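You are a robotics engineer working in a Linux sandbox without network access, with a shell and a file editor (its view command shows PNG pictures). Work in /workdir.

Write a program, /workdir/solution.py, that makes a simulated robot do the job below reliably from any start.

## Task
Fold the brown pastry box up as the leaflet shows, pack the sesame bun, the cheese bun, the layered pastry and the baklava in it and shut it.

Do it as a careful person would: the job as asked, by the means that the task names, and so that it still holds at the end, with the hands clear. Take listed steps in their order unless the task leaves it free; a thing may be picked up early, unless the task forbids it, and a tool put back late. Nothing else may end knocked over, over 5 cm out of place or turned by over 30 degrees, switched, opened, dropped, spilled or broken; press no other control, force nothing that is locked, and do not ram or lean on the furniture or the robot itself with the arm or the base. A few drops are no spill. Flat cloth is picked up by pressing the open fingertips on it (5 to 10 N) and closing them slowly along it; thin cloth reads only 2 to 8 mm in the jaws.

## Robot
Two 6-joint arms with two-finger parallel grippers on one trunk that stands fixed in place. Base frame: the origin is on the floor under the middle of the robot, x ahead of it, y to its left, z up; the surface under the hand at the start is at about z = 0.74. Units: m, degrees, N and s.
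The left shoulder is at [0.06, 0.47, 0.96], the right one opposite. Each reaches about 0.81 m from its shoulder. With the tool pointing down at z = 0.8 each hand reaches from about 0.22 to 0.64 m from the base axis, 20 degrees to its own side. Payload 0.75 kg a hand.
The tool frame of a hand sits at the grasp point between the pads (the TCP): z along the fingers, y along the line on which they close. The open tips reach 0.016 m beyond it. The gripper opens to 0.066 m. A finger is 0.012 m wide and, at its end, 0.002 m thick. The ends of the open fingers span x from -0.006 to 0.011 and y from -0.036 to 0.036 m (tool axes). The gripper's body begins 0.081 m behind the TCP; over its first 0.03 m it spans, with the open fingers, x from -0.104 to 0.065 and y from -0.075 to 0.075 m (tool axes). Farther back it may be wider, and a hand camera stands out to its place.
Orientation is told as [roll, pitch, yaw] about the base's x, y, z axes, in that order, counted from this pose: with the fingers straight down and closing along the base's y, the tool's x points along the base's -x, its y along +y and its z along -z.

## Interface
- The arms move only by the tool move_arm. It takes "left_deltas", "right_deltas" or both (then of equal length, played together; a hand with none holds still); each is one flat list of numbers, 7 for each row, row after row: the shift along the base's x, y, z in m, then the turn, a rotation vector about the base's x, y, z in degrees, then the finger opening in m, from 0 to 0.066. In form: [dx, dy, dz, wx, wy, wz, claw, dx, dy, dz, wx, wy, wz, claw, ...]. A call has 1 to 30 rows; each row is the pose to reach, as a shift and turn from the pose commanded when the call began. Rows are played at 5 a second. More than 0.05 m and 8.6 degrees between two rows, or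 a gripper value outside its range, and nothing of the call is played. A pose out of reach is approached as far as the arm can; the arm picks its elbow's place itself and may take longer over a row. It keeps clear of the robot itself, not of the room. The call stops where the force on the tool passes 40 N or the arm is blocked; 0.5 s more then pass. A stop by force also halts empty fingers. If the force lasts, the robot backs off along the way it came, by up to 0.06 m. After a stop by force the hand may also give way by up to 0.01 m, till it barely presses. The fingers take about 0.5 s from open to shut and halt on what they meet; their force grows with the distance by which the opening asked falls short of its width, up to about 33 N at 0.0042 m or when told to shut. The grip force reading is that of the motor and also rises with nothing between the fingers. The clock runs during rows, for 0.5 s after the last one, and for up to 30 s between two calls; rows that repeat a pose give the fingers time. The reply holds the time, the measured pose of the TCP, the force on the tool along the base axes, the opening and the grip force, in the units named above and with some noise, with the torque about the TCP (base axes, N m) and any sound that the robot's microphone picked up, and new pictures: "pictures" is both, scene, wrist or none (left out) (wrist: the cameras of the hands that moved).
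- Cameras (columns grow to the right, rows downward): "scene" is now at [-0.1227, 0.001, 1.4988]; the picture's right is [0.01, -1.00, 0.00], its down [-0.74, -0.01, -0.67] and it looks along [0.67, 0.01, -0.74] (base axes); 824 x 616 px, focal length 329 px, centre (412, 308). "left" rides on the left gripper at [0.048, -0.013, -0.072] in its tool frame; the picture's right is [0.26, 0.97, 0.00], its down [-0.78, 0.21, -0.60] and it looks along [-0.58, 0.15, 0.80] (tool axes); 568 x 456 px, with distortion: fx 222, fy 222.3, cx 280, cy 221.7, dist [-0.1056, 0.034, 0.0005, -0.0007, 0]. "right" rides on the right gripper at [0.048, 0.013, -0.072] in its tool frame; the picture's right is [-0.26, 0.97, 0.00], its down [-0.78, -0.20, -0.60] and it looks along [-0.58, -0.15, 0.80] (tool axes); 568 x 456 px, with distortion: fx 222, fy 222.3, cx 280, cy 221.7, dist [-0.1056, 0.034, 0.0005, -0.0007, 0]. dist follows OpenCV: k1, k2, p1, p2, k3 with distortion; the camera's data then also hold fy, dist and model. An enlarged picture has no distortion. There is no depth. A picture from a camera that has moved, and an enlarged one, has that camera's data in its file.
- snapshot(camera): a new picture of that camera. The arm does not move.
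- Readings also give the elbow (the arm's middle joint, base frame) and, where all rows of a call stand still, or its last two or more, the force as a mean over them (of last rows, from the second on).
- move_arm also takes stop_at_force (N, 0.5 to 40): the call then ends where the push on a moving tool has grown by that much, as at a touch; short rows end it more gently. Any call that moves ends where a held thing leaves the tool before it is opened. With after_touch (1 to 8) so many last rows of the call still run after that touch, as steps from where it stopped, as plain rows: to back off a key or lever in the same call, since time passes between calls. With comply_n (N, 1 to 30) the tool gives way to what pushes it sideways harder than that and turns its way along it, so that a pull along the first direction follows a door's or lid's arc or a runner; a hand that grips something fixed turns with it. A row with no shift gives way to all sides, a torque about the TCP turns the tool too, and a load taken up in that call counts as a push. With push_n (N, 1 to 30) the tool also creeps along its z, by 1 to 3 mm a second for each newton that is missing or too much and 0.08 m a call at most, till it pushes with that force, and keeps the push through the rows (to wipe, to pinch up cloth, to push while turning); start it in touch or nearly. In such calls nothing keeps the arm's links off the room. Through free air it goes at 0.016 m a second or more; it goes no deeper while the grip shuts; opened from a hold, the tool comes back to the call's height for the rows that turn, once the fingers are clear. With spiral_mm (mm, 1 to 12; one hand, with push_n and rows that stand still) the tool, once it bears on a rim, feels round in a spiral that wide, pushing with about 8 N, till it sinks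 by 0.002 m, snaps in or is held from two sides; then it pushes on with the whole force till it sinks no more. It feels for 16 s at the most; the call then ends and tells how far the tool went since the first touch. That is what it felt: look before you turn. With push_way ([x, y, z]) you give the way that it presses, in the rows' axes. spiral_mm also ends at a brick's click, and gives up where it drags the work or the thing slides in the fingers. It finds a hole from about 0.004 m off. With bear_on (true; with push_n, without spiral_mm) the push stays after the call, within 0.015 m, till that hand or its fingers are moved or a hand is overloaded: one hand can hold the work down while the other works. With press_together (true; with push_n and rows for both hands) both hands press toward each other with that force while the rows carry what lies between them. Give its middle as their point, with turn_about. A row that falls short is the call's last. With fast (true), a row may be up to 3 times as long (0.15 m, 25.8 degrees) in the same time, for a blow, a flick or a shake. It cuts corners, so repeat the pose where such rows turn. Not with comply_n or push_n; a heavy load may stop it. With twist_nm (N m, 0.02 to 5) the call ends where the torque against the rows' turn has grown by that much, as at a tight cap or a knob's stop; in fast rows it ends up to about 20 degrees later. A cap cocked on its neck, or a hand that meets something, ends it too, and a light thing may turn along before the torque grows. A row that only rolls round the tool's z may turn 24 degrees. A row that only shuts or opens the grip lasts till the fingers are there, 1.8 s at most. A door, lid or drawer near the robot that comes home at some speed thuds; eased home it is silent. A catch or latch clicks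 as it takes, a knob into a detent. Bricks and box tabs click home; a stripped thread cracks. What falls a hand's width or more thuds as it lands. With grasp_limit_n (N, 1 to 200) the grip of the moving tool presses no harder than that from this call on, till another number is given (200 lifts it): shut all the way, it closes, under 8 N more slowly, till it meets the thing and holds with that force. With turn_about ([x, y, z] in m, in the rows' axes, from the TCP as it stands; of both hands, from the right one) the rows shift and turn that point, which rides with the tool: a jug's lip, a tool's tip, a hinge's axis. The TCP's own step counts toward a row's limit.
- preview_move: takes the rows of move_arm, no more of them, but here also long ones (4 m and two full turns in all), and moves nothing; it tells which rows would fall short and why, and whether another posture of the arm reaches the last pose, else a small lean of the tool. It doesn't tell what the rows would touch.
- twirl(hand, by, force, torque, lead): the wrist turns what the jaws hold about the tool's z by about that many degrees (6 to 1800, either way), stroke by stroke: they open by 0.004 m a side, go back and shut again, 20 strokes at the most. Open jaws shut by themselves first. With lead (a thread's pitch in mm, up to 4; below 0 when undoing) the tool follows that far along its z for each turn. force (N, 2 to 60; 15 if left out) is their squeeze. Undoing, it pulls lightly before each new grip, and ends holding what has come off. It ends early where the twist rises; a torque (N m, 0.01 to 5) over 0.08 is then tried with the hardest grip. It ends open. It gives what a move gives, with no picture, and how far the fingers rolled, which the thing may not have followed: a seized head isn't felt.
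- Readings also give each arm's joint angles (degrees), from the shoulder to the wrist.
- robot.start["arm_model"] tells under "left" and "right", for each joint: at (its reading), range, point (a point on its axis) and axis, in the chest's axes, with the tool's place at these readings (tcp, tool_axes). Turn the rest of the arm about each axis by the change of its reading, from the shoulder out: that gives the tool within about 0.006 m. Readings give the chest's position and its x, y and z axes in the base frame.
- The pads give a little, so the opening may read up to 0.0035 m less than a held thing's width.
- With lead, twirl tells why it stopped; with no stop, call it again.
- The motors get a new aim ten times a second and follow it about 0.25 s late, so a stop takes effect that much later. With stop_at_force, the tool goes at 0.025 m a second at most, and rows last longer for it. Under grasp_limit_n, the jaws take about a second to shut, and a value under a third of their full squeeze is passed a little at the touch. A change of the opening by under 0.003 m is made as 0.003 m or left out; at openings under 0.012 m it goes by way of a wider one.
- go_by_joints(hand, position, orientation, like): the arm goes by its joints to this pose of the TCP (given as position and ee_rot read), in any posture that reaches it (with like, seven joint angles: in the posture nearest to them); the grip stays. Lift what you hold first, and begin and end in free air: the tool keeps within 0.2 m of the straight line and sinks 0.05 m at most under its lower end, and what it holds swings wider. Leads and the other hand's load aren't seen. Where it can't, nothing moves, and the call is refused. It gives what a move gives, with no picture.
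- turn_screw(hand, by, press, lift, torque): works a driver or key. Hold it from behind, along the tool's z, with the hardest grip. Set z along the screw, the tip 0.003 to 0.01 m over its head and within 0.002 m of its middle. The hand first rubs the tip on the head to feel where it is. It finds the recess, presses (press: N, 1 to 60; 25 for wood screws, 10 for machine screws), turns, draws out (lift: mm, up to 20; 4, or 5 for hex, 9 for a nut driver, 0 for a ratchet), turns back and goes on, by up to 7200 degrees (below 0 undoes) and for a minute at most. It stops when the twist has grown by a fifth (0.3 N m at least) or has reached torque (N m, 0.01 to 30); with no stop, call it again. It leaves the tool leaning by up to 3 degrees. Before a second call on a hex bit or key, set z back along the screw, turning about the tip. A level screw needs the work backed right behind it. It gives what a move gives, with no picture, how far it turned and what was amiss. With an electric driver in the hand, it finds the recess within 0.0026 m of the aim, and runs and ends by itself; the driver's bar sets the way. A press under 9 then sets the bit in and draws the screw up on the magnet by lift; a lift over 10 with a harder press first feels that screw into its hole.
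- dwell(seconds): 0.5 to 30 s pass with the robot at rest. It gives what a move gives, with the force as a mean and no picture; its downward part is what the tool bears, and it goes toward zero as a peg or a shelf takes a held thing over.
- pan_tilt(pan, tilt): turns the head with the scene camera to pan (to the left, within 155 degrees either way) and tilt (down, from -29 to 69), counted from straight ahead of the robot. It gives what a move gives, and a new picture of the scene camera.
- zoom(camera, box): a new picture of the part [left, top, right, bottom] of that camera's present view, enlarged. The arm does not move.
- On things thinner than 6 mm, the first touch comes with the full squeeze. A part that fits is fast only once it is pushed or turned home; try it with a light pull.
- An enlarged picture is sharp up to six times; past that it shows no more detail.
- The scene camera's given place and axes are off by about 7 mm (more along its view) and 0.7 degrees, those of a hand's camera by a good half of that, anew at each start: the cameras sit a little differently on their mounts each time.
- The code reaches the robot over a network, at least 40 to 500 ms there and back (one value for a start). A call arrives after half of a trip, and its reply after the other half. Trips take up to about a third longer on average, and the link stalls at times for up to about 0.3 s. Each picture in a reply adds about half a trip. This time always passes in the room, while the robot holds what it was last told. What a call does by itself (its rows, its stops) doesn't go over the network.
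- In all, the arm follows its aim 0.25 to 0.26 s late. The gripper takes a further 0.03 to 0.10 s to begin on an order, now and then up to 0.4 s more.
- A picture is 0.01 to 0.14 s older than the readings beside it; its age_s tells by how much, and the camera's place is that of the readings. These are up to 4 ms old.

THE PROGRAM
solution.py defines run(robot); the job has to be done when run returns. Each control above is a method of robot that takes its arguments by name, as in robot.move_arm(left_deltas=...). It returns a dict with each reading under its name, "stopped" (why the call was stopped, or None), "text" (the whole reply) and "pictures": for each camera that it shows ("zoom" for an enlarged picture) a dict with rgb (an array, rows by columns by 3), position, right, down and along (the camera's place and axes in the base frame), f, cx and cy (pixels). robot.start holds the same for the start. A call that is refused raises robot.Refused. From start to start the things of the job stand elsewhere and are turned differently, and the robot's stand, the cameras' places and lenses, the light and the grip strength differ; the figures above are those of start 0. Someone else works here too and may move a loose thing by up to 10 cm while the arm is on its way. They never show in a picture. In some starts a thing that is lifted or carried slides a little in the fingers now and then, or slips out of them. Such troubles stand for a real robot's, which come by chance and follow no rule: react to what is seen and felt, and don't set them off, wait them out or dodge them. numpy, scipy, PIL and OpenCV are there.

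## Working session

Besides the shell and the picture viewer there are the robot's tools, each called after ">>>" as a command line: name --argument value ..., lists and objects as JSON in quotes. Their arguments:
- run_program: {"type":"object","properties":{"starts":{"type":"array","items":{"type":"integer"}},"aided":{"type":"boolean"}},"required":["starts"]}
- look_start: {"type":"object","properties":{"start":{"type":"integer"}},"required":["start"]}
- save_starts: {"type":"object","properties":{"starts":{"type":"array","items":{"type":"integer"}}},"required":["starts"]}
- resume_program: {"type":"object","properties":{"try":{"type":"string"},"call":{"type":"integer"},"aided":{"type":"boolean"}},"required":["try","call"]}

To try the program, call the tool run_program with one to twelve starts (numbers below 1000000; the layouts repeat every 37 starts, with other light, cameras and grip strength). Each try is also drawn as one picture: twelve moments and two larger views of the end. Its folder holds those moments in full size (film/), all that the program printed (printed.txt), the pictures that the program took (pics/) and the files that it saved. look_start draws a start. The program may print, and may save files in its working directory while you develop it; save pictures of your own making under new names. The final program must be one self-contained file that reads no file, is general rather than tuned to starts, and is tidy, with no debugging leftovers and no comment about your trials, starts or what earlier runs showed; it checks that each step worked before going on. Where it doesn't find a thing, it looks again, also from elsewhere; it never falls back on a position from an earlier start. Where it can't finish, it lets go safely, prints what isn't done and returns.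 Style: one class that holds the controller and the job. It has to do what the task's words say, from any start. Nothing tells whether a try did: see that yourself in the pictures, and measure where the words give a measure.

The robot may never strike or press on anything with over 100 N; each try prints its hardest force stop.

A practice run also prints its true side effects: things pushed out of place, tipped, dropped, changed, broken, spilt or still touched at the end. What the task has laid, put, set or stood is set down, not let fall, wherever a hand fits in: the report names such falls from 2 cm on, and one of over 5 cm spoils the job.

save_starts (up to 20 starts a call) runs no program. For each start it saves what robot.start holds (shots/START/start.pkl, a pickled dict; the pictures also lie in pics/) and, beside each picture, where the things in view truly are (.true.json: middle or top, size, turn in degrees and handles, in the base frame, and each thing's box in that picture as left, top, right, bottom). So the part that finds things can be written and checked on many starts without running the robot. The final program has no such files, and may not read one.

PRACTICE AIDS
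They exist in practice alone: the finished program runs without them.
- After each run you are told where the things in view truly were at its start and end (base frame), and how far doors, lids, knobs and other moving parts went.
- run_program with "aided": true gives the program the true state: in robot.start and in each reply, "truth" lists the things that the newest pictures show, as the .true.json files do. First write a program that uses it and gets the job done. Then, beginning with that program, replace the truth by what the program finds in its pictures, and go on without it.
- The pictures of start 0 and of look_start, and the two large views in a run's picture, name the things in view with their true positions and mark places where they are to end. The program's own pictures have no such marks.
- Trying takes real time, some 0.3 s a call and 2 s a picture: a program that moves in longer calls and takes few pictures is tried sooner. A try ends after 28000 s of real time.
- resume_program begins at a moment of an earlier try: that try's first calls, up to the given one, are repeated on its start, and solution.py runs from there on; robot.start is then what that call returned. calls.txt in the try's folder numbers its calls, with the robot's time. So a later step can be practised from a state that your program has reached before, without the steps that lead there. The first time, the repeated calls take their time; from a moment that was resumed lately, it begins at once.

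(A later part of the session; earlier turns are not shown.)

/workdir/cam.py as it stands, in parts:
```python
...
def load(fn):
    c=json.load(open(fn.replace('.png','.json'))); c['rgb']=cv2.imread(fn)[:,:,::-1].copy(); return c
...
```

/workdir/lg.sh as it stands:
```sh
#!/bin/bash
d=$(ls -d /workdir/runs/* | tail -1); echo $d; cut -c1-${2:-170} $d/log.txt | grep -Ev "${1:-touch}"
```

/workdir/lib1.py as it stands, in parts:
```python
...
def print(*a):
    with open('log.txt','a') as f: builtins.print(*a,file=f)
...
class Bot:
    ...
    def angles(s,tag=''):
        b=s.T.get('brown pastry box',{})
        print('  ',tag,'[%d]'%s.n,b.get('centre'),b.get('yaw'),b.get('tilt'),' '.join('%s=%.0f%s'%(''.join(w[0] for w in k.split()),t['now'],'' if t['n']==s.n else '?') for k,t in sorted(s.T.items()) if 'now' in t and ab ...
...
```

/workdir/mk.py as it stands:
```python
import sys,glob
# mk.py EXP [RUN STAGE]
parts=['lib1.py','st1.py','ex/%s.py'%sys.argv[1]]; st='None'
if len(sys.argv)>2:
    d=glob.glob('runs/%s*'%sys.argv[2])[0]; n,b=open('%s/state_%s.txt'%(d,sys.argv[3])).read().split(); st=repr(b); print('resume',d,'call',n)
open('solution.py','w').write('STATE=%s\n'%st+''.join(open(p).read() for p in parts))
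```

View /workdir/m.png

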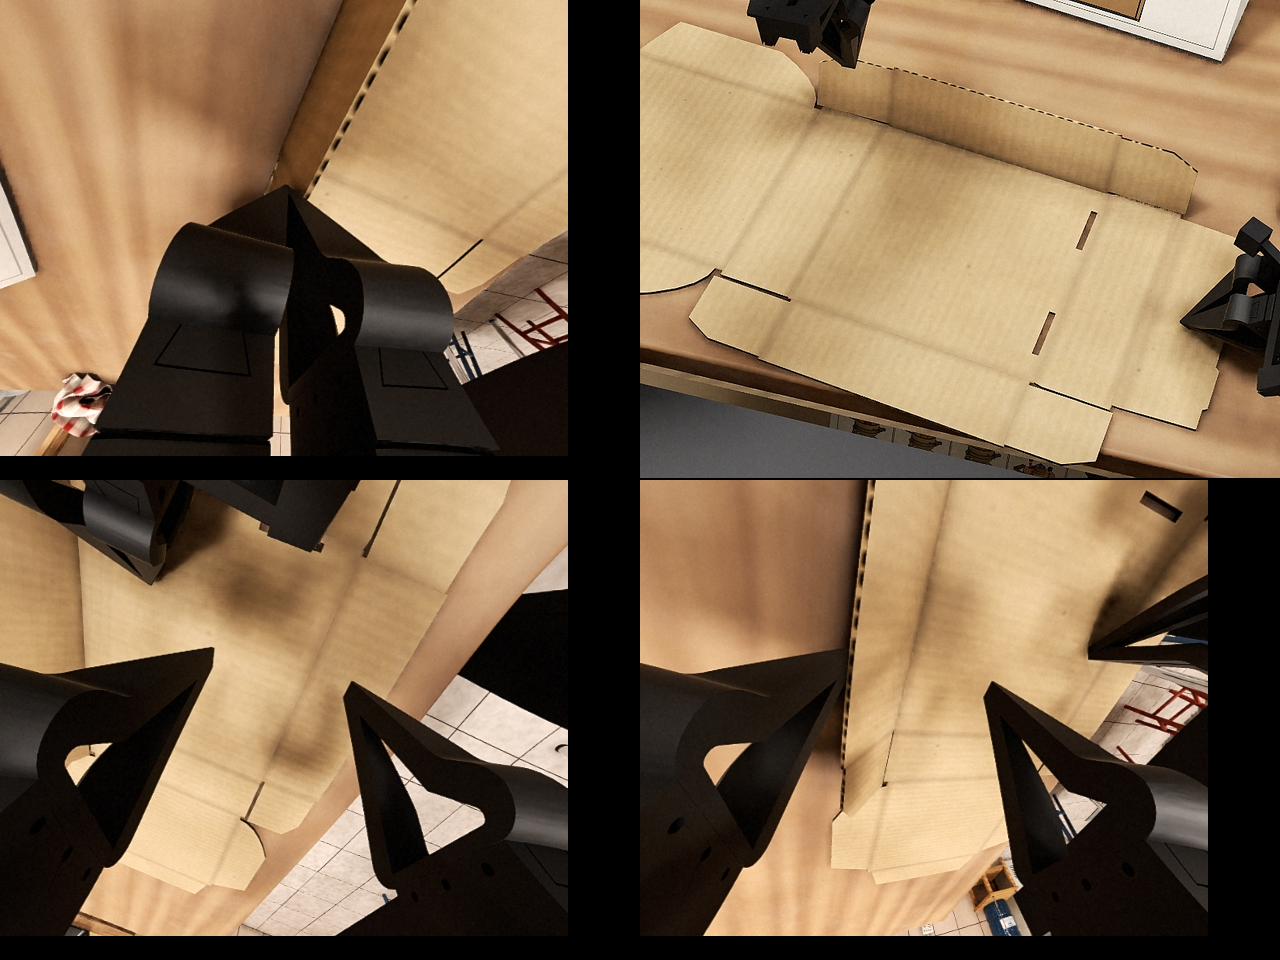

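```bash
cd /workdir
cat cam.py; python3 - <<'EOF'
import pickle,numpy as np
log,pics=pickle.load(open('/workdir/runs/007_start0/log.pkl','rb'))
print(len(log),len(pics),type(pics[0]))
p=pics[0]
print([ (type(x)) for x in p] if isinstance(p,(tuple,list)) else p.keys())
for x in (p if isinstance(p,(tuple,list)) else [p]):
    if isinstance(x,dict): print({k:(v if not hasattr(v,'shape') or v.size<20 else v.shape) if k not in('truth','text','pictures') else '...' for k,v in x.items()})
    else: print(x)
EOF
cat ex/a5.py | head -40; cat runs/019_start0/pics/035_zoom.json; cat runs/019_start0/pics/029_left.json
```

```text
import numpy as np, json, cv2
def load(fn):
    c=json.load(open(fn.replace('.png','.json'))); c['rgb']=cv2.imread(fn)[:,:,::-1].copy(); return c
def proj(c,P):
    d=np.asarray(P,float)-c['position']; z=d@c['along']; x=d@c['right']/z; y=d@c['down']/z
    if c.get('dist'):
        k1,k2,p1,p2,k3=c['dist']; r=x*x+y*y; m=1+k1*r+k2*r*r
        x,y=x*m+2*p1*x*y+p2*(r+2*x*x),y*m+p1*(r+2*y*y)+2*p2*x*y
    return np.stack([c['cx']+c['f']*x,c['cy']+c.get('fy',c['f'])*y],-1)
98 28 <class 'tuple'>
[<class 'str'>, <class 'str'>, <class 'dict'>, <class 'numpy.ndarray'>, <class 'numpy.ndarray'>, <class 'numpy.ndarray'>, <class 'dict'>]
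left
hi
{'position': array([0.3505, 0.1417, 0.9376]), 'right': array([-0.2561,  0.9666,  0.0017]), 'down': array([0.7763, 0.2046, 0.5962]), 'along': array([ 0.576 ,  0.154 , -0.8028]), 'f': 222.0, 'cx': 280.0, 'cy': 221.7, 'fy': 222.3, 'dist': array([-0.1056,  0.034 ,  0.0005, -0.0007,  0.    ]), 'model': 'radial', 'age_s': 0.041, 'rgb': (456, 568, 3)}
[0.3995 0.1545 0.8641]
[[-9.99998477e-01  1.74532571e-03  3.04617110e-06]
 [ 1.74532837e-03  9.99996954e-01  1.74532571e-03]
 [-2.11758237e-22  1.74532837e-03 -9.99998477e-01]]
[0.74874625 0.49218285 1.53414441 0.         1.11526539 0.74700092]
{'brown pastry box': {'name': 'brown pastry box', 'centre': [0.399, 0.134, 0.741], 'size': [0.173, 0.183, 0.003], 'yaw': 0.0, 'tilt': 0, 'foot_top_z': [0.74, 0.743]}, 'sesame bun': {'name': 'sesame bun', 'centre': [0.601, -0.232, 0.759], 'size': [0.051, 0.066, 0.03], 'yaw': 80.0, 'tilt': 0, 'foot_top_z': [0.744, 0.774]}, 'inside': {'name': 'brown pastry box inside', 'top': [0.399, 0.135, 0.743], 'size': [0.146, 0.146], 'yaw': 0.0}, 'cheese bun': {'name': 'cheese bun', 'centre': [0.514, -0.133, 0.759], 'size': [0.051, 0.066, 0.03], 'yaw': 80.0, 'tilt': 0, 'foot_top_z': [0.744, 0.774]}, 'layered pastry': {'name': 'layered pastry', 'centre': [0.616, -0.151, 0.757], 'size': [0.046, 0.056, 0.027], 'yaw': 80.0, 'tilt': 0, 'foot_top_z': [0.744, 0.771]}, 'baklava': {'name': 'baklava', 'centre': [0.499, -0.214, 0.756], 'size': [0.038, 0.048, 0.025], 'yaw': 80.0, 'tilt': 0, 'foot_top_z': [0.744, 0.769]}, 'left side': {'name': 'brown pastry box left side', 'centre': [0.286, 0.133, 0.741], 'moves': 'turns', 'axis': [-0.01, 1.0, 0.0], 'pivot': [0.313, 0.133, 0.741], 'now': 0.0, 'shut_open': [90.0, 0.0]}, 'inner wall': {'name': 'brown pastry box inner wall', 'centre': [0.401, -0.044, 0.741], 'handles':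 [[0.401, -0.062, 0.741]], 'moves': 'turns', 'axis': [-1.0, -0.01, 0.0], 'pivot': [0.401, -0.018, 0.741], 'now': -0.0, 'shut_open': [90.0, 0.0]}, 'left front ear': {'name': 'brown pastry box left front ear', 'centre': [0.287, 0.015, 0.741], 'handles': [[0.298, -0.007, 0.741]], 'moves': 'turns', 'axis': [-1.0, -0.01, 0.0], 'pivot': [0.286, 0.045, 0.741], 'now': -0.0, 'shut_open': [90.0, 0.0]}, 'wall top': {'name': 'brown pastry box wall top', 'centre': [0.401, -0.014, 0.741], 'moves': 'turns', 'axis': [-1.0, -0.01, 0.0], 'pivot': [0.401, -0.011, 0.741], 'now': -0.0, 'shut_open': [90.0, 0.0]}, 'front wall': {'name': 'brown pastry box front wall', 'centre': [0.4, 0.015, 0.741], 'moves': 'turns', 'axis': [-1.0, -0.01, 0.0], 'pivot': [0.4, 0.042, 0.741], 'now': -0.0, 'shut_open': [90.0, 0.0]}, 'left back ear': {'name': 'brown pastry box left back ear', 'centre': [0.286, 0.25, 0.741], 'handles': [[0.296, 0.273, 0.741]], 'moves': 'turns', 'axis': [1.0, 0.01, 0.0], 'pivot': [0.285, 0.221, 0.741], 'now': 0.0, 'shut_open': [90.0, 0.0]}, 'pastry pan': {'name': 'pastry pan', 'centre': [0.558, -0.183, 0.744], 'size': [0.17, 0.22, 0.009], 'yaw': 80.0, 'tilt': 0, 'foot_top_z': [0.74, 0.749]}, 'back wall': {'name': 'brown pastry box back wall', 'centre': [0.399, 0.252, 0.741], 'moves': 'turns', 'axis': [1.0, 0.01, 0.0], 'pivot': [0.399, 0.225, 0.741], 'now': -0.0, 'shut_open': [90.0, 0.0]}, 'right front ear': {'name': 'brown pastry box right front ear', 'centre': [0.513, 0.017, 0.741], 'handles': [[0.509, -0.006, 0.741]], 'moves': 'turns', 'axis': [-1.0, -0.01, 0.0], 'pivot': [0.514, 0.046, 0.741], 'now': -0.0, 'shut_open': [90.0, 0.0]}, 'right side': {'name': 'brown pastry box right side', 'centre': [0.513, 0.135, 0.741], 'moves': 'turns', 'axis': [0.01, -1.0, 0.0], 'pivot': [0.486, 0.134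, 0.741], 'now': 0.0, 'shut_open': [90.0, 0.0]}, 'right back ear': {'name': 'brown pastry box right back ear', 'centre': [0.512, 0.252, 0.741], 'handles': [[0.507, 0.275, 0.741]], 'moves': 'turns', 'axis': [1.0, 0.01, 0.0], 'pivot': [0.513, 0.223, 0.741], 'now': 0.0, 'shut_open': [90.0, 0.0]}}
import pickle
def run(robot):
    b=C(robot); rng=np.random.default_rng(2); log=[]; pics=[]
    T=b.T['brown pastry box']; c=np.array(T['centre'])
    def rec(h,tag): log.append((h,tag,b.cp[h].copy(),b.cR[h].copy(),b.pos(h),b.rot(h),jq(b.last,h),np.array(b.last.get(h+'_mean force',b.F(h))),np.array(b.last[h+'_torque'])))
    for h in SG: b.point(h,[0,0,TIP])
    for h,o in (('left','right'),('right','left')):
        b.go(**{o:([0.3,-0.35*SG[o],0.95],R0,0.066)})
        if h=='left': poses=[([0,0.02],[0,0,0],0),([0,0.02],[0,0,0],90),([0,0.02],[0,0,0],-90),([0,0.03],[-30,0,0],90),([-0.03,0.05],[25,0,0],-90),([0.04,0.0],[0,-30,0],0),([0,0.05],[0,20,0],0),([0,-0.05],[-30,-20,0],45)]
        else: poses=[([-0.03,-0.07],[25,0,0],-90),([-0.03,-0.07],[25,0,0],0),([-0.03,-0.07],[25,0,0],70),([0,-0.03],[38,-15,0],-90),([-0.05,-0.12],[0,0,0],-90),([-0.05,-0.12],[0,0,0],0)]
        for d,t,yaw in poses:
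            R=rv(t)@rv([0,0,yaw])@R0; P=c+[*d,0]
            b.go(**{h:(P+[0,0,0.11],R,0.066)},hold=1); r=b.snap(h); b.show('hi',[h]); pics.append((h,'hi',r['pictures'][h],b.pos(h),b.rot(h),jq(b.last,h),dict(b.T)))
            b.go(**{h:(P+[0,0,0.03],R,0.0)},hold=1); b.show('lo',[h])
            b.go(**{h:(P+[0,0,0.0],R,0.0,[0,0,-8])},hold=3,step=0.01); b.show('touch',[h]); rec(h,'touch')
            r=b.snap(h); pics.append((h,'touch',r['pictures'][h],b.pos(h),b.rot(h),jq(b.last,h),dict(b.T)))
            for f in ([0,0,-20],[3,0,-20],[-3,0,-20],[0,3,-20],[0,-3,-20],[0,0,-8]):
                b.go(**{h:(None,None,None,f)},hold=3); rec(h,str(f))
            b.go(**{h:(P+[0,0,0.08],R,0.0,[0,0,0])})
    pickle.dump((log,pics),open('log.pkl','wb'))
{"position": [-0.1333, 0.0196, 1.4888], "right": [0.258, -0.9661, -0.0001], "down": [-0.7918, -0.2114, -0.5731], "along": [0.5537, 0.1479, -0.8195], "f": 1636.1, "cx": 372.3, "cy": 372.6, "age_s": 0.025}{"position": [0.5179, 0.1354, 0.8659], "right": [-0.9433, -0.2308, 0.2386], "down": [-0.0666, 0.8356, 0.5454], "along": [-0.3253, 0.4986, -0.8036], "f": 222.0, "cx": 280.0, "cy": 221.7, "fy": 222.3, "dist": [-0.1056, 0.034, 0.0005, -0.0007, 0], "model": "radial", "age_s": 0.029}
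```

```bash
cd /workdir && cat > vis.py <<'EOF'
import numpy as np, cv2
from scipy.spatial.transform import Rotation as Rot
HALF=0.0015
def _panels():
    def both(half): return half+[(-x,y) for x,y in half[::-1]]
    P={'base':(None,(0,0),(0,0),both([(.0865,-.0915),(.0865,.0915)]))}
    for e,n in ((1,'right'),(-1,'left')):
        P[n+' side']=('base',(e*.0865,0),(e,0),[(e*.0865,-.0884),(e*.14,-.0884),(e*.14,.0884),(e*.0865,.0884)])
        for f,m in ((-1,'front'),(1,'back')):
            P[f'{n} {m} ear']=(n+' side',(0,f*.0884),(0,f),[(e*x,f*y) for x,y in ((.0895,.0884),(.1385,.0884),(.1385,.129),(.1285,.149),(.0895,.149))])
    P['front wall']=('base',(0,-.0915),(0,-1),both([(.088,-.0915),(.088,-.1445)]))
    P['wall top']=('front wall',(0,-.1445),(0,-1),both([(.0845,-.1445),(.0845,-.152)]))
    P['inner wall']=('wall top',(0,-.152),(0,-1),both([(.0845,-.152),(.0815,-.2035),(.065,-.2035),(.0635,-.2065),(.0325,-.2065),(.031,-.2035)]))
    P['back wall']=('base',(0,.0915),(0,1),both([(.087,.0915),(.087,.1445)]))
    P['lid']=('back wall',(0,.1445),(0,1),both([(.082,.1445),(.082,.318)]))
    for e,n in ((1,'right'),(-1,'left')):
        arc=[(.082+.046*np.sin(t),.2005-.0495*np.cos(t)) for t in np.linspace(0,np.pi/2,7)]
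        P[n+' lid wing']=('lid',(e*.082,0),(e,0),[(e*x,y) for x,y in arc+[(.128,.2955),(.1115,.312),(.082,.312)]])
    P['lid flap']=('lid',(0,.318),(0,1),both([(.078,.318),(.078,.345),(.0665,.365)]))
    return P
PANELS=_panels(); NAMES=list(PANELS)
SLOTS=[[(e*x,y) for x,y in ((.030,-.0872),(.0665,-.0872),(.0665,-.0832),(.030,-.0832))] for e in (1,-1)]
def _raster():
    m=np.full((1300,700),-1,np.int16)
    px=lambda P:np.round((np.array(P)+[.175,.25])*2000*16-8).astype(np.int32)
    for i,n in enumerate(NAMES): cv2.fillPoly(m,[px(PANELS[n][3])],i,shift=4)
    for S in SLOTS: cv2.fillPoly(m,[px(S)],-1,shift=4)
    return m
LABEL=_raster()
def label(xy):
    i=np.clip(((xy[...,0]+.175)*2000).astype(int),0,699); j=np.clip(((xy[...,1]+.25)*2000).astype(int),0,1299)
    return LABEL[j,i]
def _samples(gap=0.005):
    out=[]
    for i,poly in [(i,PANELS[n][3]) for i,n in enumerate(NAMES)]+[(0,S) for S in SLOTS]:
        poly=np.array(poly)
        for a,b in zip(poly,np.roll(poly,-1,0)):
            l=np.linalg.norm(b-a)
            if l<0.005: continue
            t=(b-a)/l; n=np.array([t[1],-t[0]]); k=max(1,int(l/gap))
            for s in (np.arange(k)+.5)/k:
                p=a+(b-a)*s
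                m=n if label(p-n*.001)==i else -n
                o=int(label(p+m*.0007))
                if o<0 or PANELS[NAMES[i]][0]==NAMES[o]: out.append((*p,*t,*m,i,o>=0))
    return np.array(out)
SAMPLES=_samples()
def placed(angles):
    """rotation and shift of each panel, flat coordinates to box frame"""
    Rs,ts=[np.eye(3)],[np.array([0,0,HALF])]
    for i,n in enumerate(NAMES[1:],1):
        par,piv,d,_=PANELS[n]; k=NAMES.index(par); piv=np.array([*piv,0.]); d=np.array([*d,0.])
        c,s=np.cos(np.radians(angles[i])),np.sin(np.radians(angles[i])); z=np.array([0,0,1.])
        Q=np.eye(3)+(c-1)*(np.outer(d,d)+np.outer(z,z))+s*(np.outer(z,d)-np.outer(d,z))
        Rs.append(Rs[k]@Q); ts.append(ts[k]+Rs[k]@(piv-Q@piv))
    return np.array(Rs),np.array(ts)
class View:
    def __init__(s,pic):
        s.p=np.array(pic['position'],float); M=np.array([pic['right'],pic['down'],pic['along']],float); u,_,v=np.linalg.svd(M); s.M=u@v
        s.f=np.array([pic['f'],pic.get('fy',pic['f'])],float); s.c=np.array([pic['cx'],pic['cy']],float)-0.5
        s.k=np.array(pic['dist'],float) if pic.get('dist') is not None else np.zeros(5)
        s.rgb=np.asarray(pic['rgb']); s.log=np.log(cv2.GaussianBlur(s.rgb.astype(np.float32),(0,0),0.8)+12)
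        dark=cv2.morphologyEx((s.rgb[...,0]<62).astype(np.uint8),cv2.MORPH_OPEN,np.ones((7,7),np.uint8))
        s.dark=cv2.dilate(dark,np.ones((9,9),np.uint8)).astype(np.float32)
    def cam(s,d):
        z=np.maximum(d[...,2],1e-3); x,y=d[...,0]/z,d[...,1]/z; r=np.minimum(x*x+y*y,4.0); k1,k2,p1,p2,k3=s.k; m=1+r*(k1+r*(k2+r*k3))
        return np.stack([x*m+2*p1*x*y+p2*(r+2*x*x),y*m+p1*(r+2*y*y)+2*p2*x*y],-1)*s.f+s.c
    def px(s,P): return s.cam((P-s.p)@s.M.T)
def grab(img,uv,border=0):
    return cv2.remap(img,uv[...,0].astype(np.float32),uv[...,1].astype(np.float32),cv2.INTER_LINEAR,borderMode=cv2.BORDER_CONSTANT,borderValue=border)
def edges(R,t,angles):
    """sample points, tangents, outward normals, face normals in the world"""
    Rs,ts=placed(angles); Rs,ts=R@Rs,ts@R.T+t; k=SAMPLES[:,6].astype(int); Q=Rs[k]
    e=lambda a:np.einsum('nij,nj->ni',Q[:,:,:2],a)
    return e(SAMPLES[:,:2])+ts[k],e(SAMPLES[:,2:4]),e(SAMPLES[:,4:6]),Q[:,:,2],Rs,ts
def lines(v,R,t,angles,check=True):
    P,T,N,F,Rs,ts=edges(R,t,angles); D=v.p-P; k=SAMPLES[:,6].astype(int)
    F=F*np.sign((F*D).sum(1))[:,None]; cut=(N*D).sum(1)>0
    A=P+F*HALF; B=np.where(cut[:,None],P-F*HALF,A)
    if not check: return A,B
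    ok=(SAMPLES[:,7]==0)|(np.abs(angles[k])>25)
    for i in range(len(NAMES)):
        o=(v.p-ts[i])@Rs[i]; a=(A-ts[i])@Rs[i]; lam=a[:,2]/(a[:,2]-o[2]+1e-12)
        ok&=~((k!=i)&(lam>0)&(lam<1)&(np.abs(a[:,2])>0.002)&(label(a[:,:2]+(o[:2]-a[:,:2])*np.clip(lam,0,1)[:,None])==i))
    ok&=((A-v.p)@v.M[2])>0.02
    return A,B,T,ok
def profile(v,R,t,angles,w):
    A,B,T,ok=lines(v,R,t,angles); a=v.px(A); b=v.px(B); tg=v.px(A+T*0.002)-a; ln=np.linalg.norm(tg,axis=1)+1e-9; tg/=ln[:,None]
    n=np.stack([tg[:,1],-tg[:,0]],1); h,wd=v.dark.shape
    ok&=(a[:,0]>3)&(a[:,0]<wd-4)&(a[:,1]>3)&(a[:,1]<h-4)&(grab(v.dark,a[None],1)[0]<.5)
    I=np.flatnonzero(ok); a,b,n,tg,ln=a[I],b[I],n[I],tg[I],ln[I]
    if not len(I): return I,a,n,np.zeros((0,2*w+1))
    d=np.arange(-w-1,w+2.); G=0
    for c in (a,b):
        uv=c[:,None]+n[:,None]*d[:,None]
        S=sum(grab(v.log,uv+(tg*np.minimum(ln,4)[:,None]*j)[:,None]) for j in (-1,-.5,0,.5,1))/5
        g=S[:,2:]-S[:,:-2]; m=g.mean(2,keepdims=True)
        bad=grab(v.dark,uv,1)[:,1:-1]>0.01
        G=G+np.where(bad,0,np.sqrt(m[...,0]**2+4*((g-m)**2).sum(2)))
    return I,a,n,G/2
def fit(views,R,t,angles,free,sig,widths=(12,8,5,3,3),asig=20):
    """refine a box pose (6 numbers with prior spreads sig) and the hinge angles in free"""
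    x=np.zeros(6+len(free)); prior=1/np.r_[sig,[asig]*len(free)]
    def state(x):
        a=angles.copy(); a[free]+=x[6:]
        return Rot.from_rotvec(np.radians(x[3:6])).as_matrix()@R,t+x[:3],a
    eps=np.r_[[1e-4]*3,[.02]*3,[.1]*len(free)]
    for w in widths:
        J,r,W=[],[],[]
        for v in views:
            I,a,n,G=profile(v,*state(x),w)
            if not len(I): continue
            d=np.arange(-w,w+1.); S=np.minimum(G,.3)*np.exp(-.5*(d/w/.9)**2)+G*1e-3; j=np.clip(S.argmax(1),1,2*w-1); k=np.arange(len(I))
            g0,g1,g2=G[k,j-1],G[k,j],G[k,j+1]
            r.append(d[j]+np.clip(.5*(g0-g2)/np.minimum(g0-2*g1+g2,-1e-6),-.5,.5)); W.append(np.clip((g1-.025)/.08,0,1))
            J.append(np.array([((v.px(lines(v,*state(x+e),False)[0][I])-a)*n).sum(1)/e.sum() for e in np.diag(eps)]).T)
        if not J: break
        J,r,W=np.vstack(J),np.concatenate(r),np.concatenate(W); dx=np.zeros(len(x))
        for c in (w,w/2,w/3,w/3):
            u=W/(1+((r-J@dx)/max(c,1))**2)**2*.25
            H=J.T@(J*u[:,None])+np.diag(prior**2); dx=np.linalg.solve(H,J.T@(u*r)-prior**2*x)
        x=x+dx
    res=r-J@dx
    return (*state(x),dict(n=len(r),good=float((W*(np.abs(res)<1.5)).sum()/len(r)),sd=np.sqrt(np.diag(np.linalg.inv(H)))))
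def draw(v,R,t,angles,scale=1):
    im=cv2.resize(v.rgb[:,:,::-1].copy(),None,fx=scale,fy=scale,interpolation=cv2.INTER_CUBIC); A,B,T,ok=lines(v,R,t,angles)
    for P,c in ((B,(255,0,0)),(A,(0,0,255))):
        for p in v.px(P[ok]):
            if np.abs(p).max()<5000: cv2.circle(im,tuple(np.round(((p+.5)*scale-.5)*8).astype(int)),8,c,-1,cv2.LINE_AA,3)
    return im
EOF
cat > t1.py <<'EOF'
from vis import *; import cam,time
v=View(cam.load('runs/019_start0/pics/002_scene.png'))
R=np.eye(3); t=np.array([.399,.134,.74]); a=np.zeros(len(NAMES))
t0=time.time(); R,t,a,q=fit([v],R,t,a,[],[.02,.02,1e-3,.1,.1,3]); print(t,Rot.from_matrix(R).as_rotvec(degrees=True),q,time.time()-t0,len(SAMPLES))
v=View(cam.load('runs/019_start0/pics/116_zoom.png')); a[1]=74; R=Rot.from_euler('z',-7,degrees=True).as_matrix(); t=t+[-.013,.009,0]
R,t,a,q=fit([v],R,t,a,[1,2,3],[.02,.02,.02,1,1,3],widths=(25,15,8,5,3,3)); print(t,Rot.from_matrix(R).as_rotvec(degrees=True),a,q)
cv2.imwrite('m.png',draw(v,R,t,a,2))
EOF
python3 t1.py
```

```text
[0.4037186  0.14663636 0.74018416] [0.01005421 0.01505219 0.82008192] {'n': 451, 'good': 0.9109445214271545, 'sd': array([0.00073819, 0.00060651, 0.00085887, 0.09602989, 0.09562588,
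       0.18207558])} 0.04414796829223633 819
[0.38777466 0.15544962 0.74167163] [ 0.40081043  0.75815994 -6.74615081] [ 0.         73.90753914 -0.50792819  4.0414971   0.          0.
  0.          0.          0.          0.          0.          0.
  0.          0.          0.        ] {'n': 359, 'good': 0.7909974455833435, 'sd': array([5.93267242e-04, 1.91284074e-04, 9.00345298e-04, 1.91749968e-01,
       1.37256627e-01, 1.24515730e-01, 4.81525450e-01, 8.91645803e-01,
       1.30687088e+00])}
```

View /workdir/m.png

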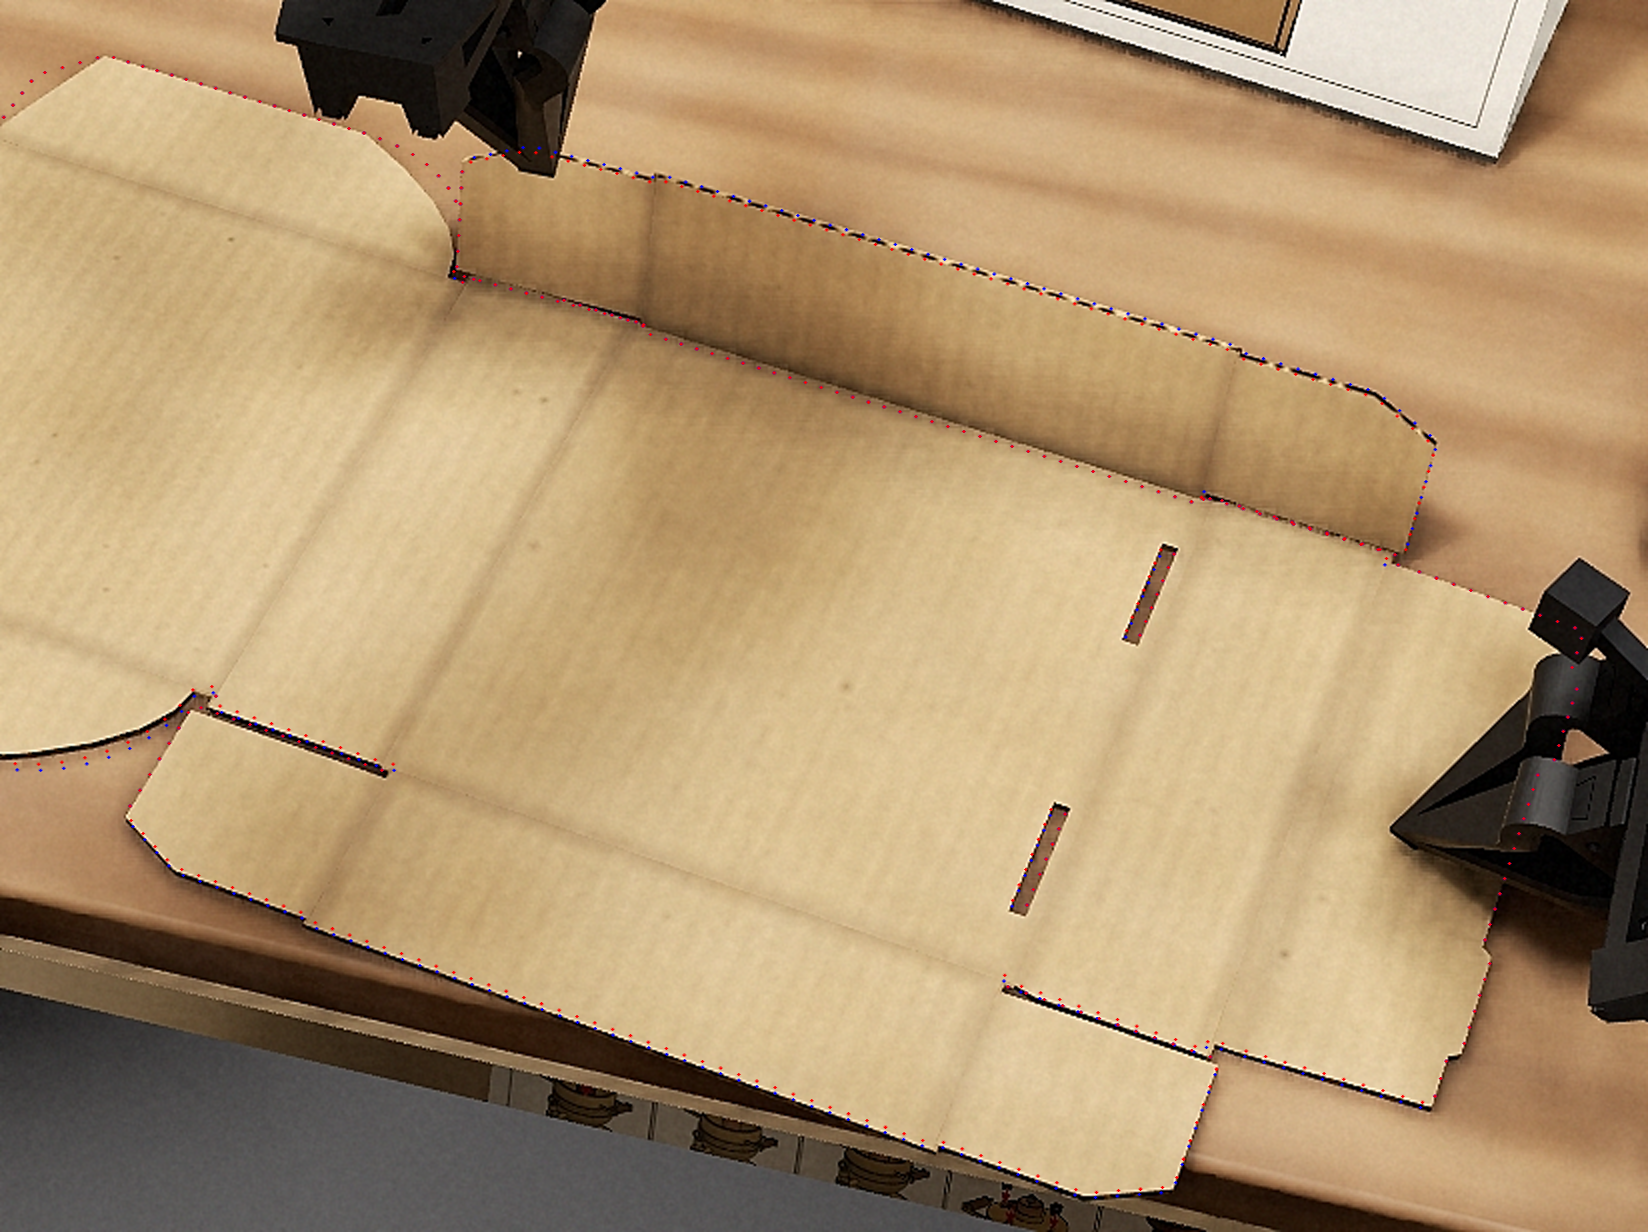

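```bash
cd /workdir && cat > t2.py <<'EOF'
from vis import *; import cam,glob
best=None
for f in sorted(glob.glob('runs/00[2-5]_start0/pics/*zoom.png')):
    v=View(cam.load(f)); R=np.eye(3); t=np.array([.403,.146,.74]); a=np.zeros(len(NAMES))
    p=v.px(np.array([[.4,.5,.74],[.4,.25,.74]])); 
    if (p>0).all() and (p[:,0]<v.rgb.shape[1]).all() and (p[:,1]<v.rgb.shape[0]).all():
        R,t,a,q=fit([v],R,t,a,[],[.02,.02,.02,1,1,3],widths=(25,15,8,5,3,3)); print(f,v.f,t,q['n'],q['good'])
        if q['good']>.6 and (best is None or v.f[0]>best[0].f[0]): best=v,R,t
v,R,t=best
k=5000; xs=np.arange(-.14,.14,1/k); ys=np.arange(.13,.375,1/k); XX,YY=np.meshgrid(xs,ys)
im=grab(v.rgb,v.px(np.stack([XX,YY,XX*0+.003],-1)@R.T+t))[:,:,::-1].copy()
for x in np.arange(-.14,.14,.01): cv2.line(im,(int(round((x+.14)*k)),0),(int(round((x+.14)*k)),2000),(120,60,0),1); cv2.putText(im,'%d'%round(x*100),(int((x+.14)*k)+2,12),0,.45,(0,0,0))
for y in np.arange(.13,.375,.01): cv2.line(im,(0,int(round((y-.13)*k))),(2000,int(round((y-.13)*k))),(120,60,0),1); cv2.putText(im,'%d'%round(y*100),(2,int((y-.13)*k)+14),0,.45,(0,0,0))
cv2.imwrite('m.png',im)
EOF
python3 t2.py
```

```text
runs/002_start0/pics/007_zoom.png [1179.9 1179.9] [0.40222039 0.14538523 0.74188631] 451 0.8760237693786621
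runs/002_start0/pics/009_zoom.png [2028.8 2028.8] [0.40535824 0.14693575 0.73892578] 210 0.7356919646263123
```

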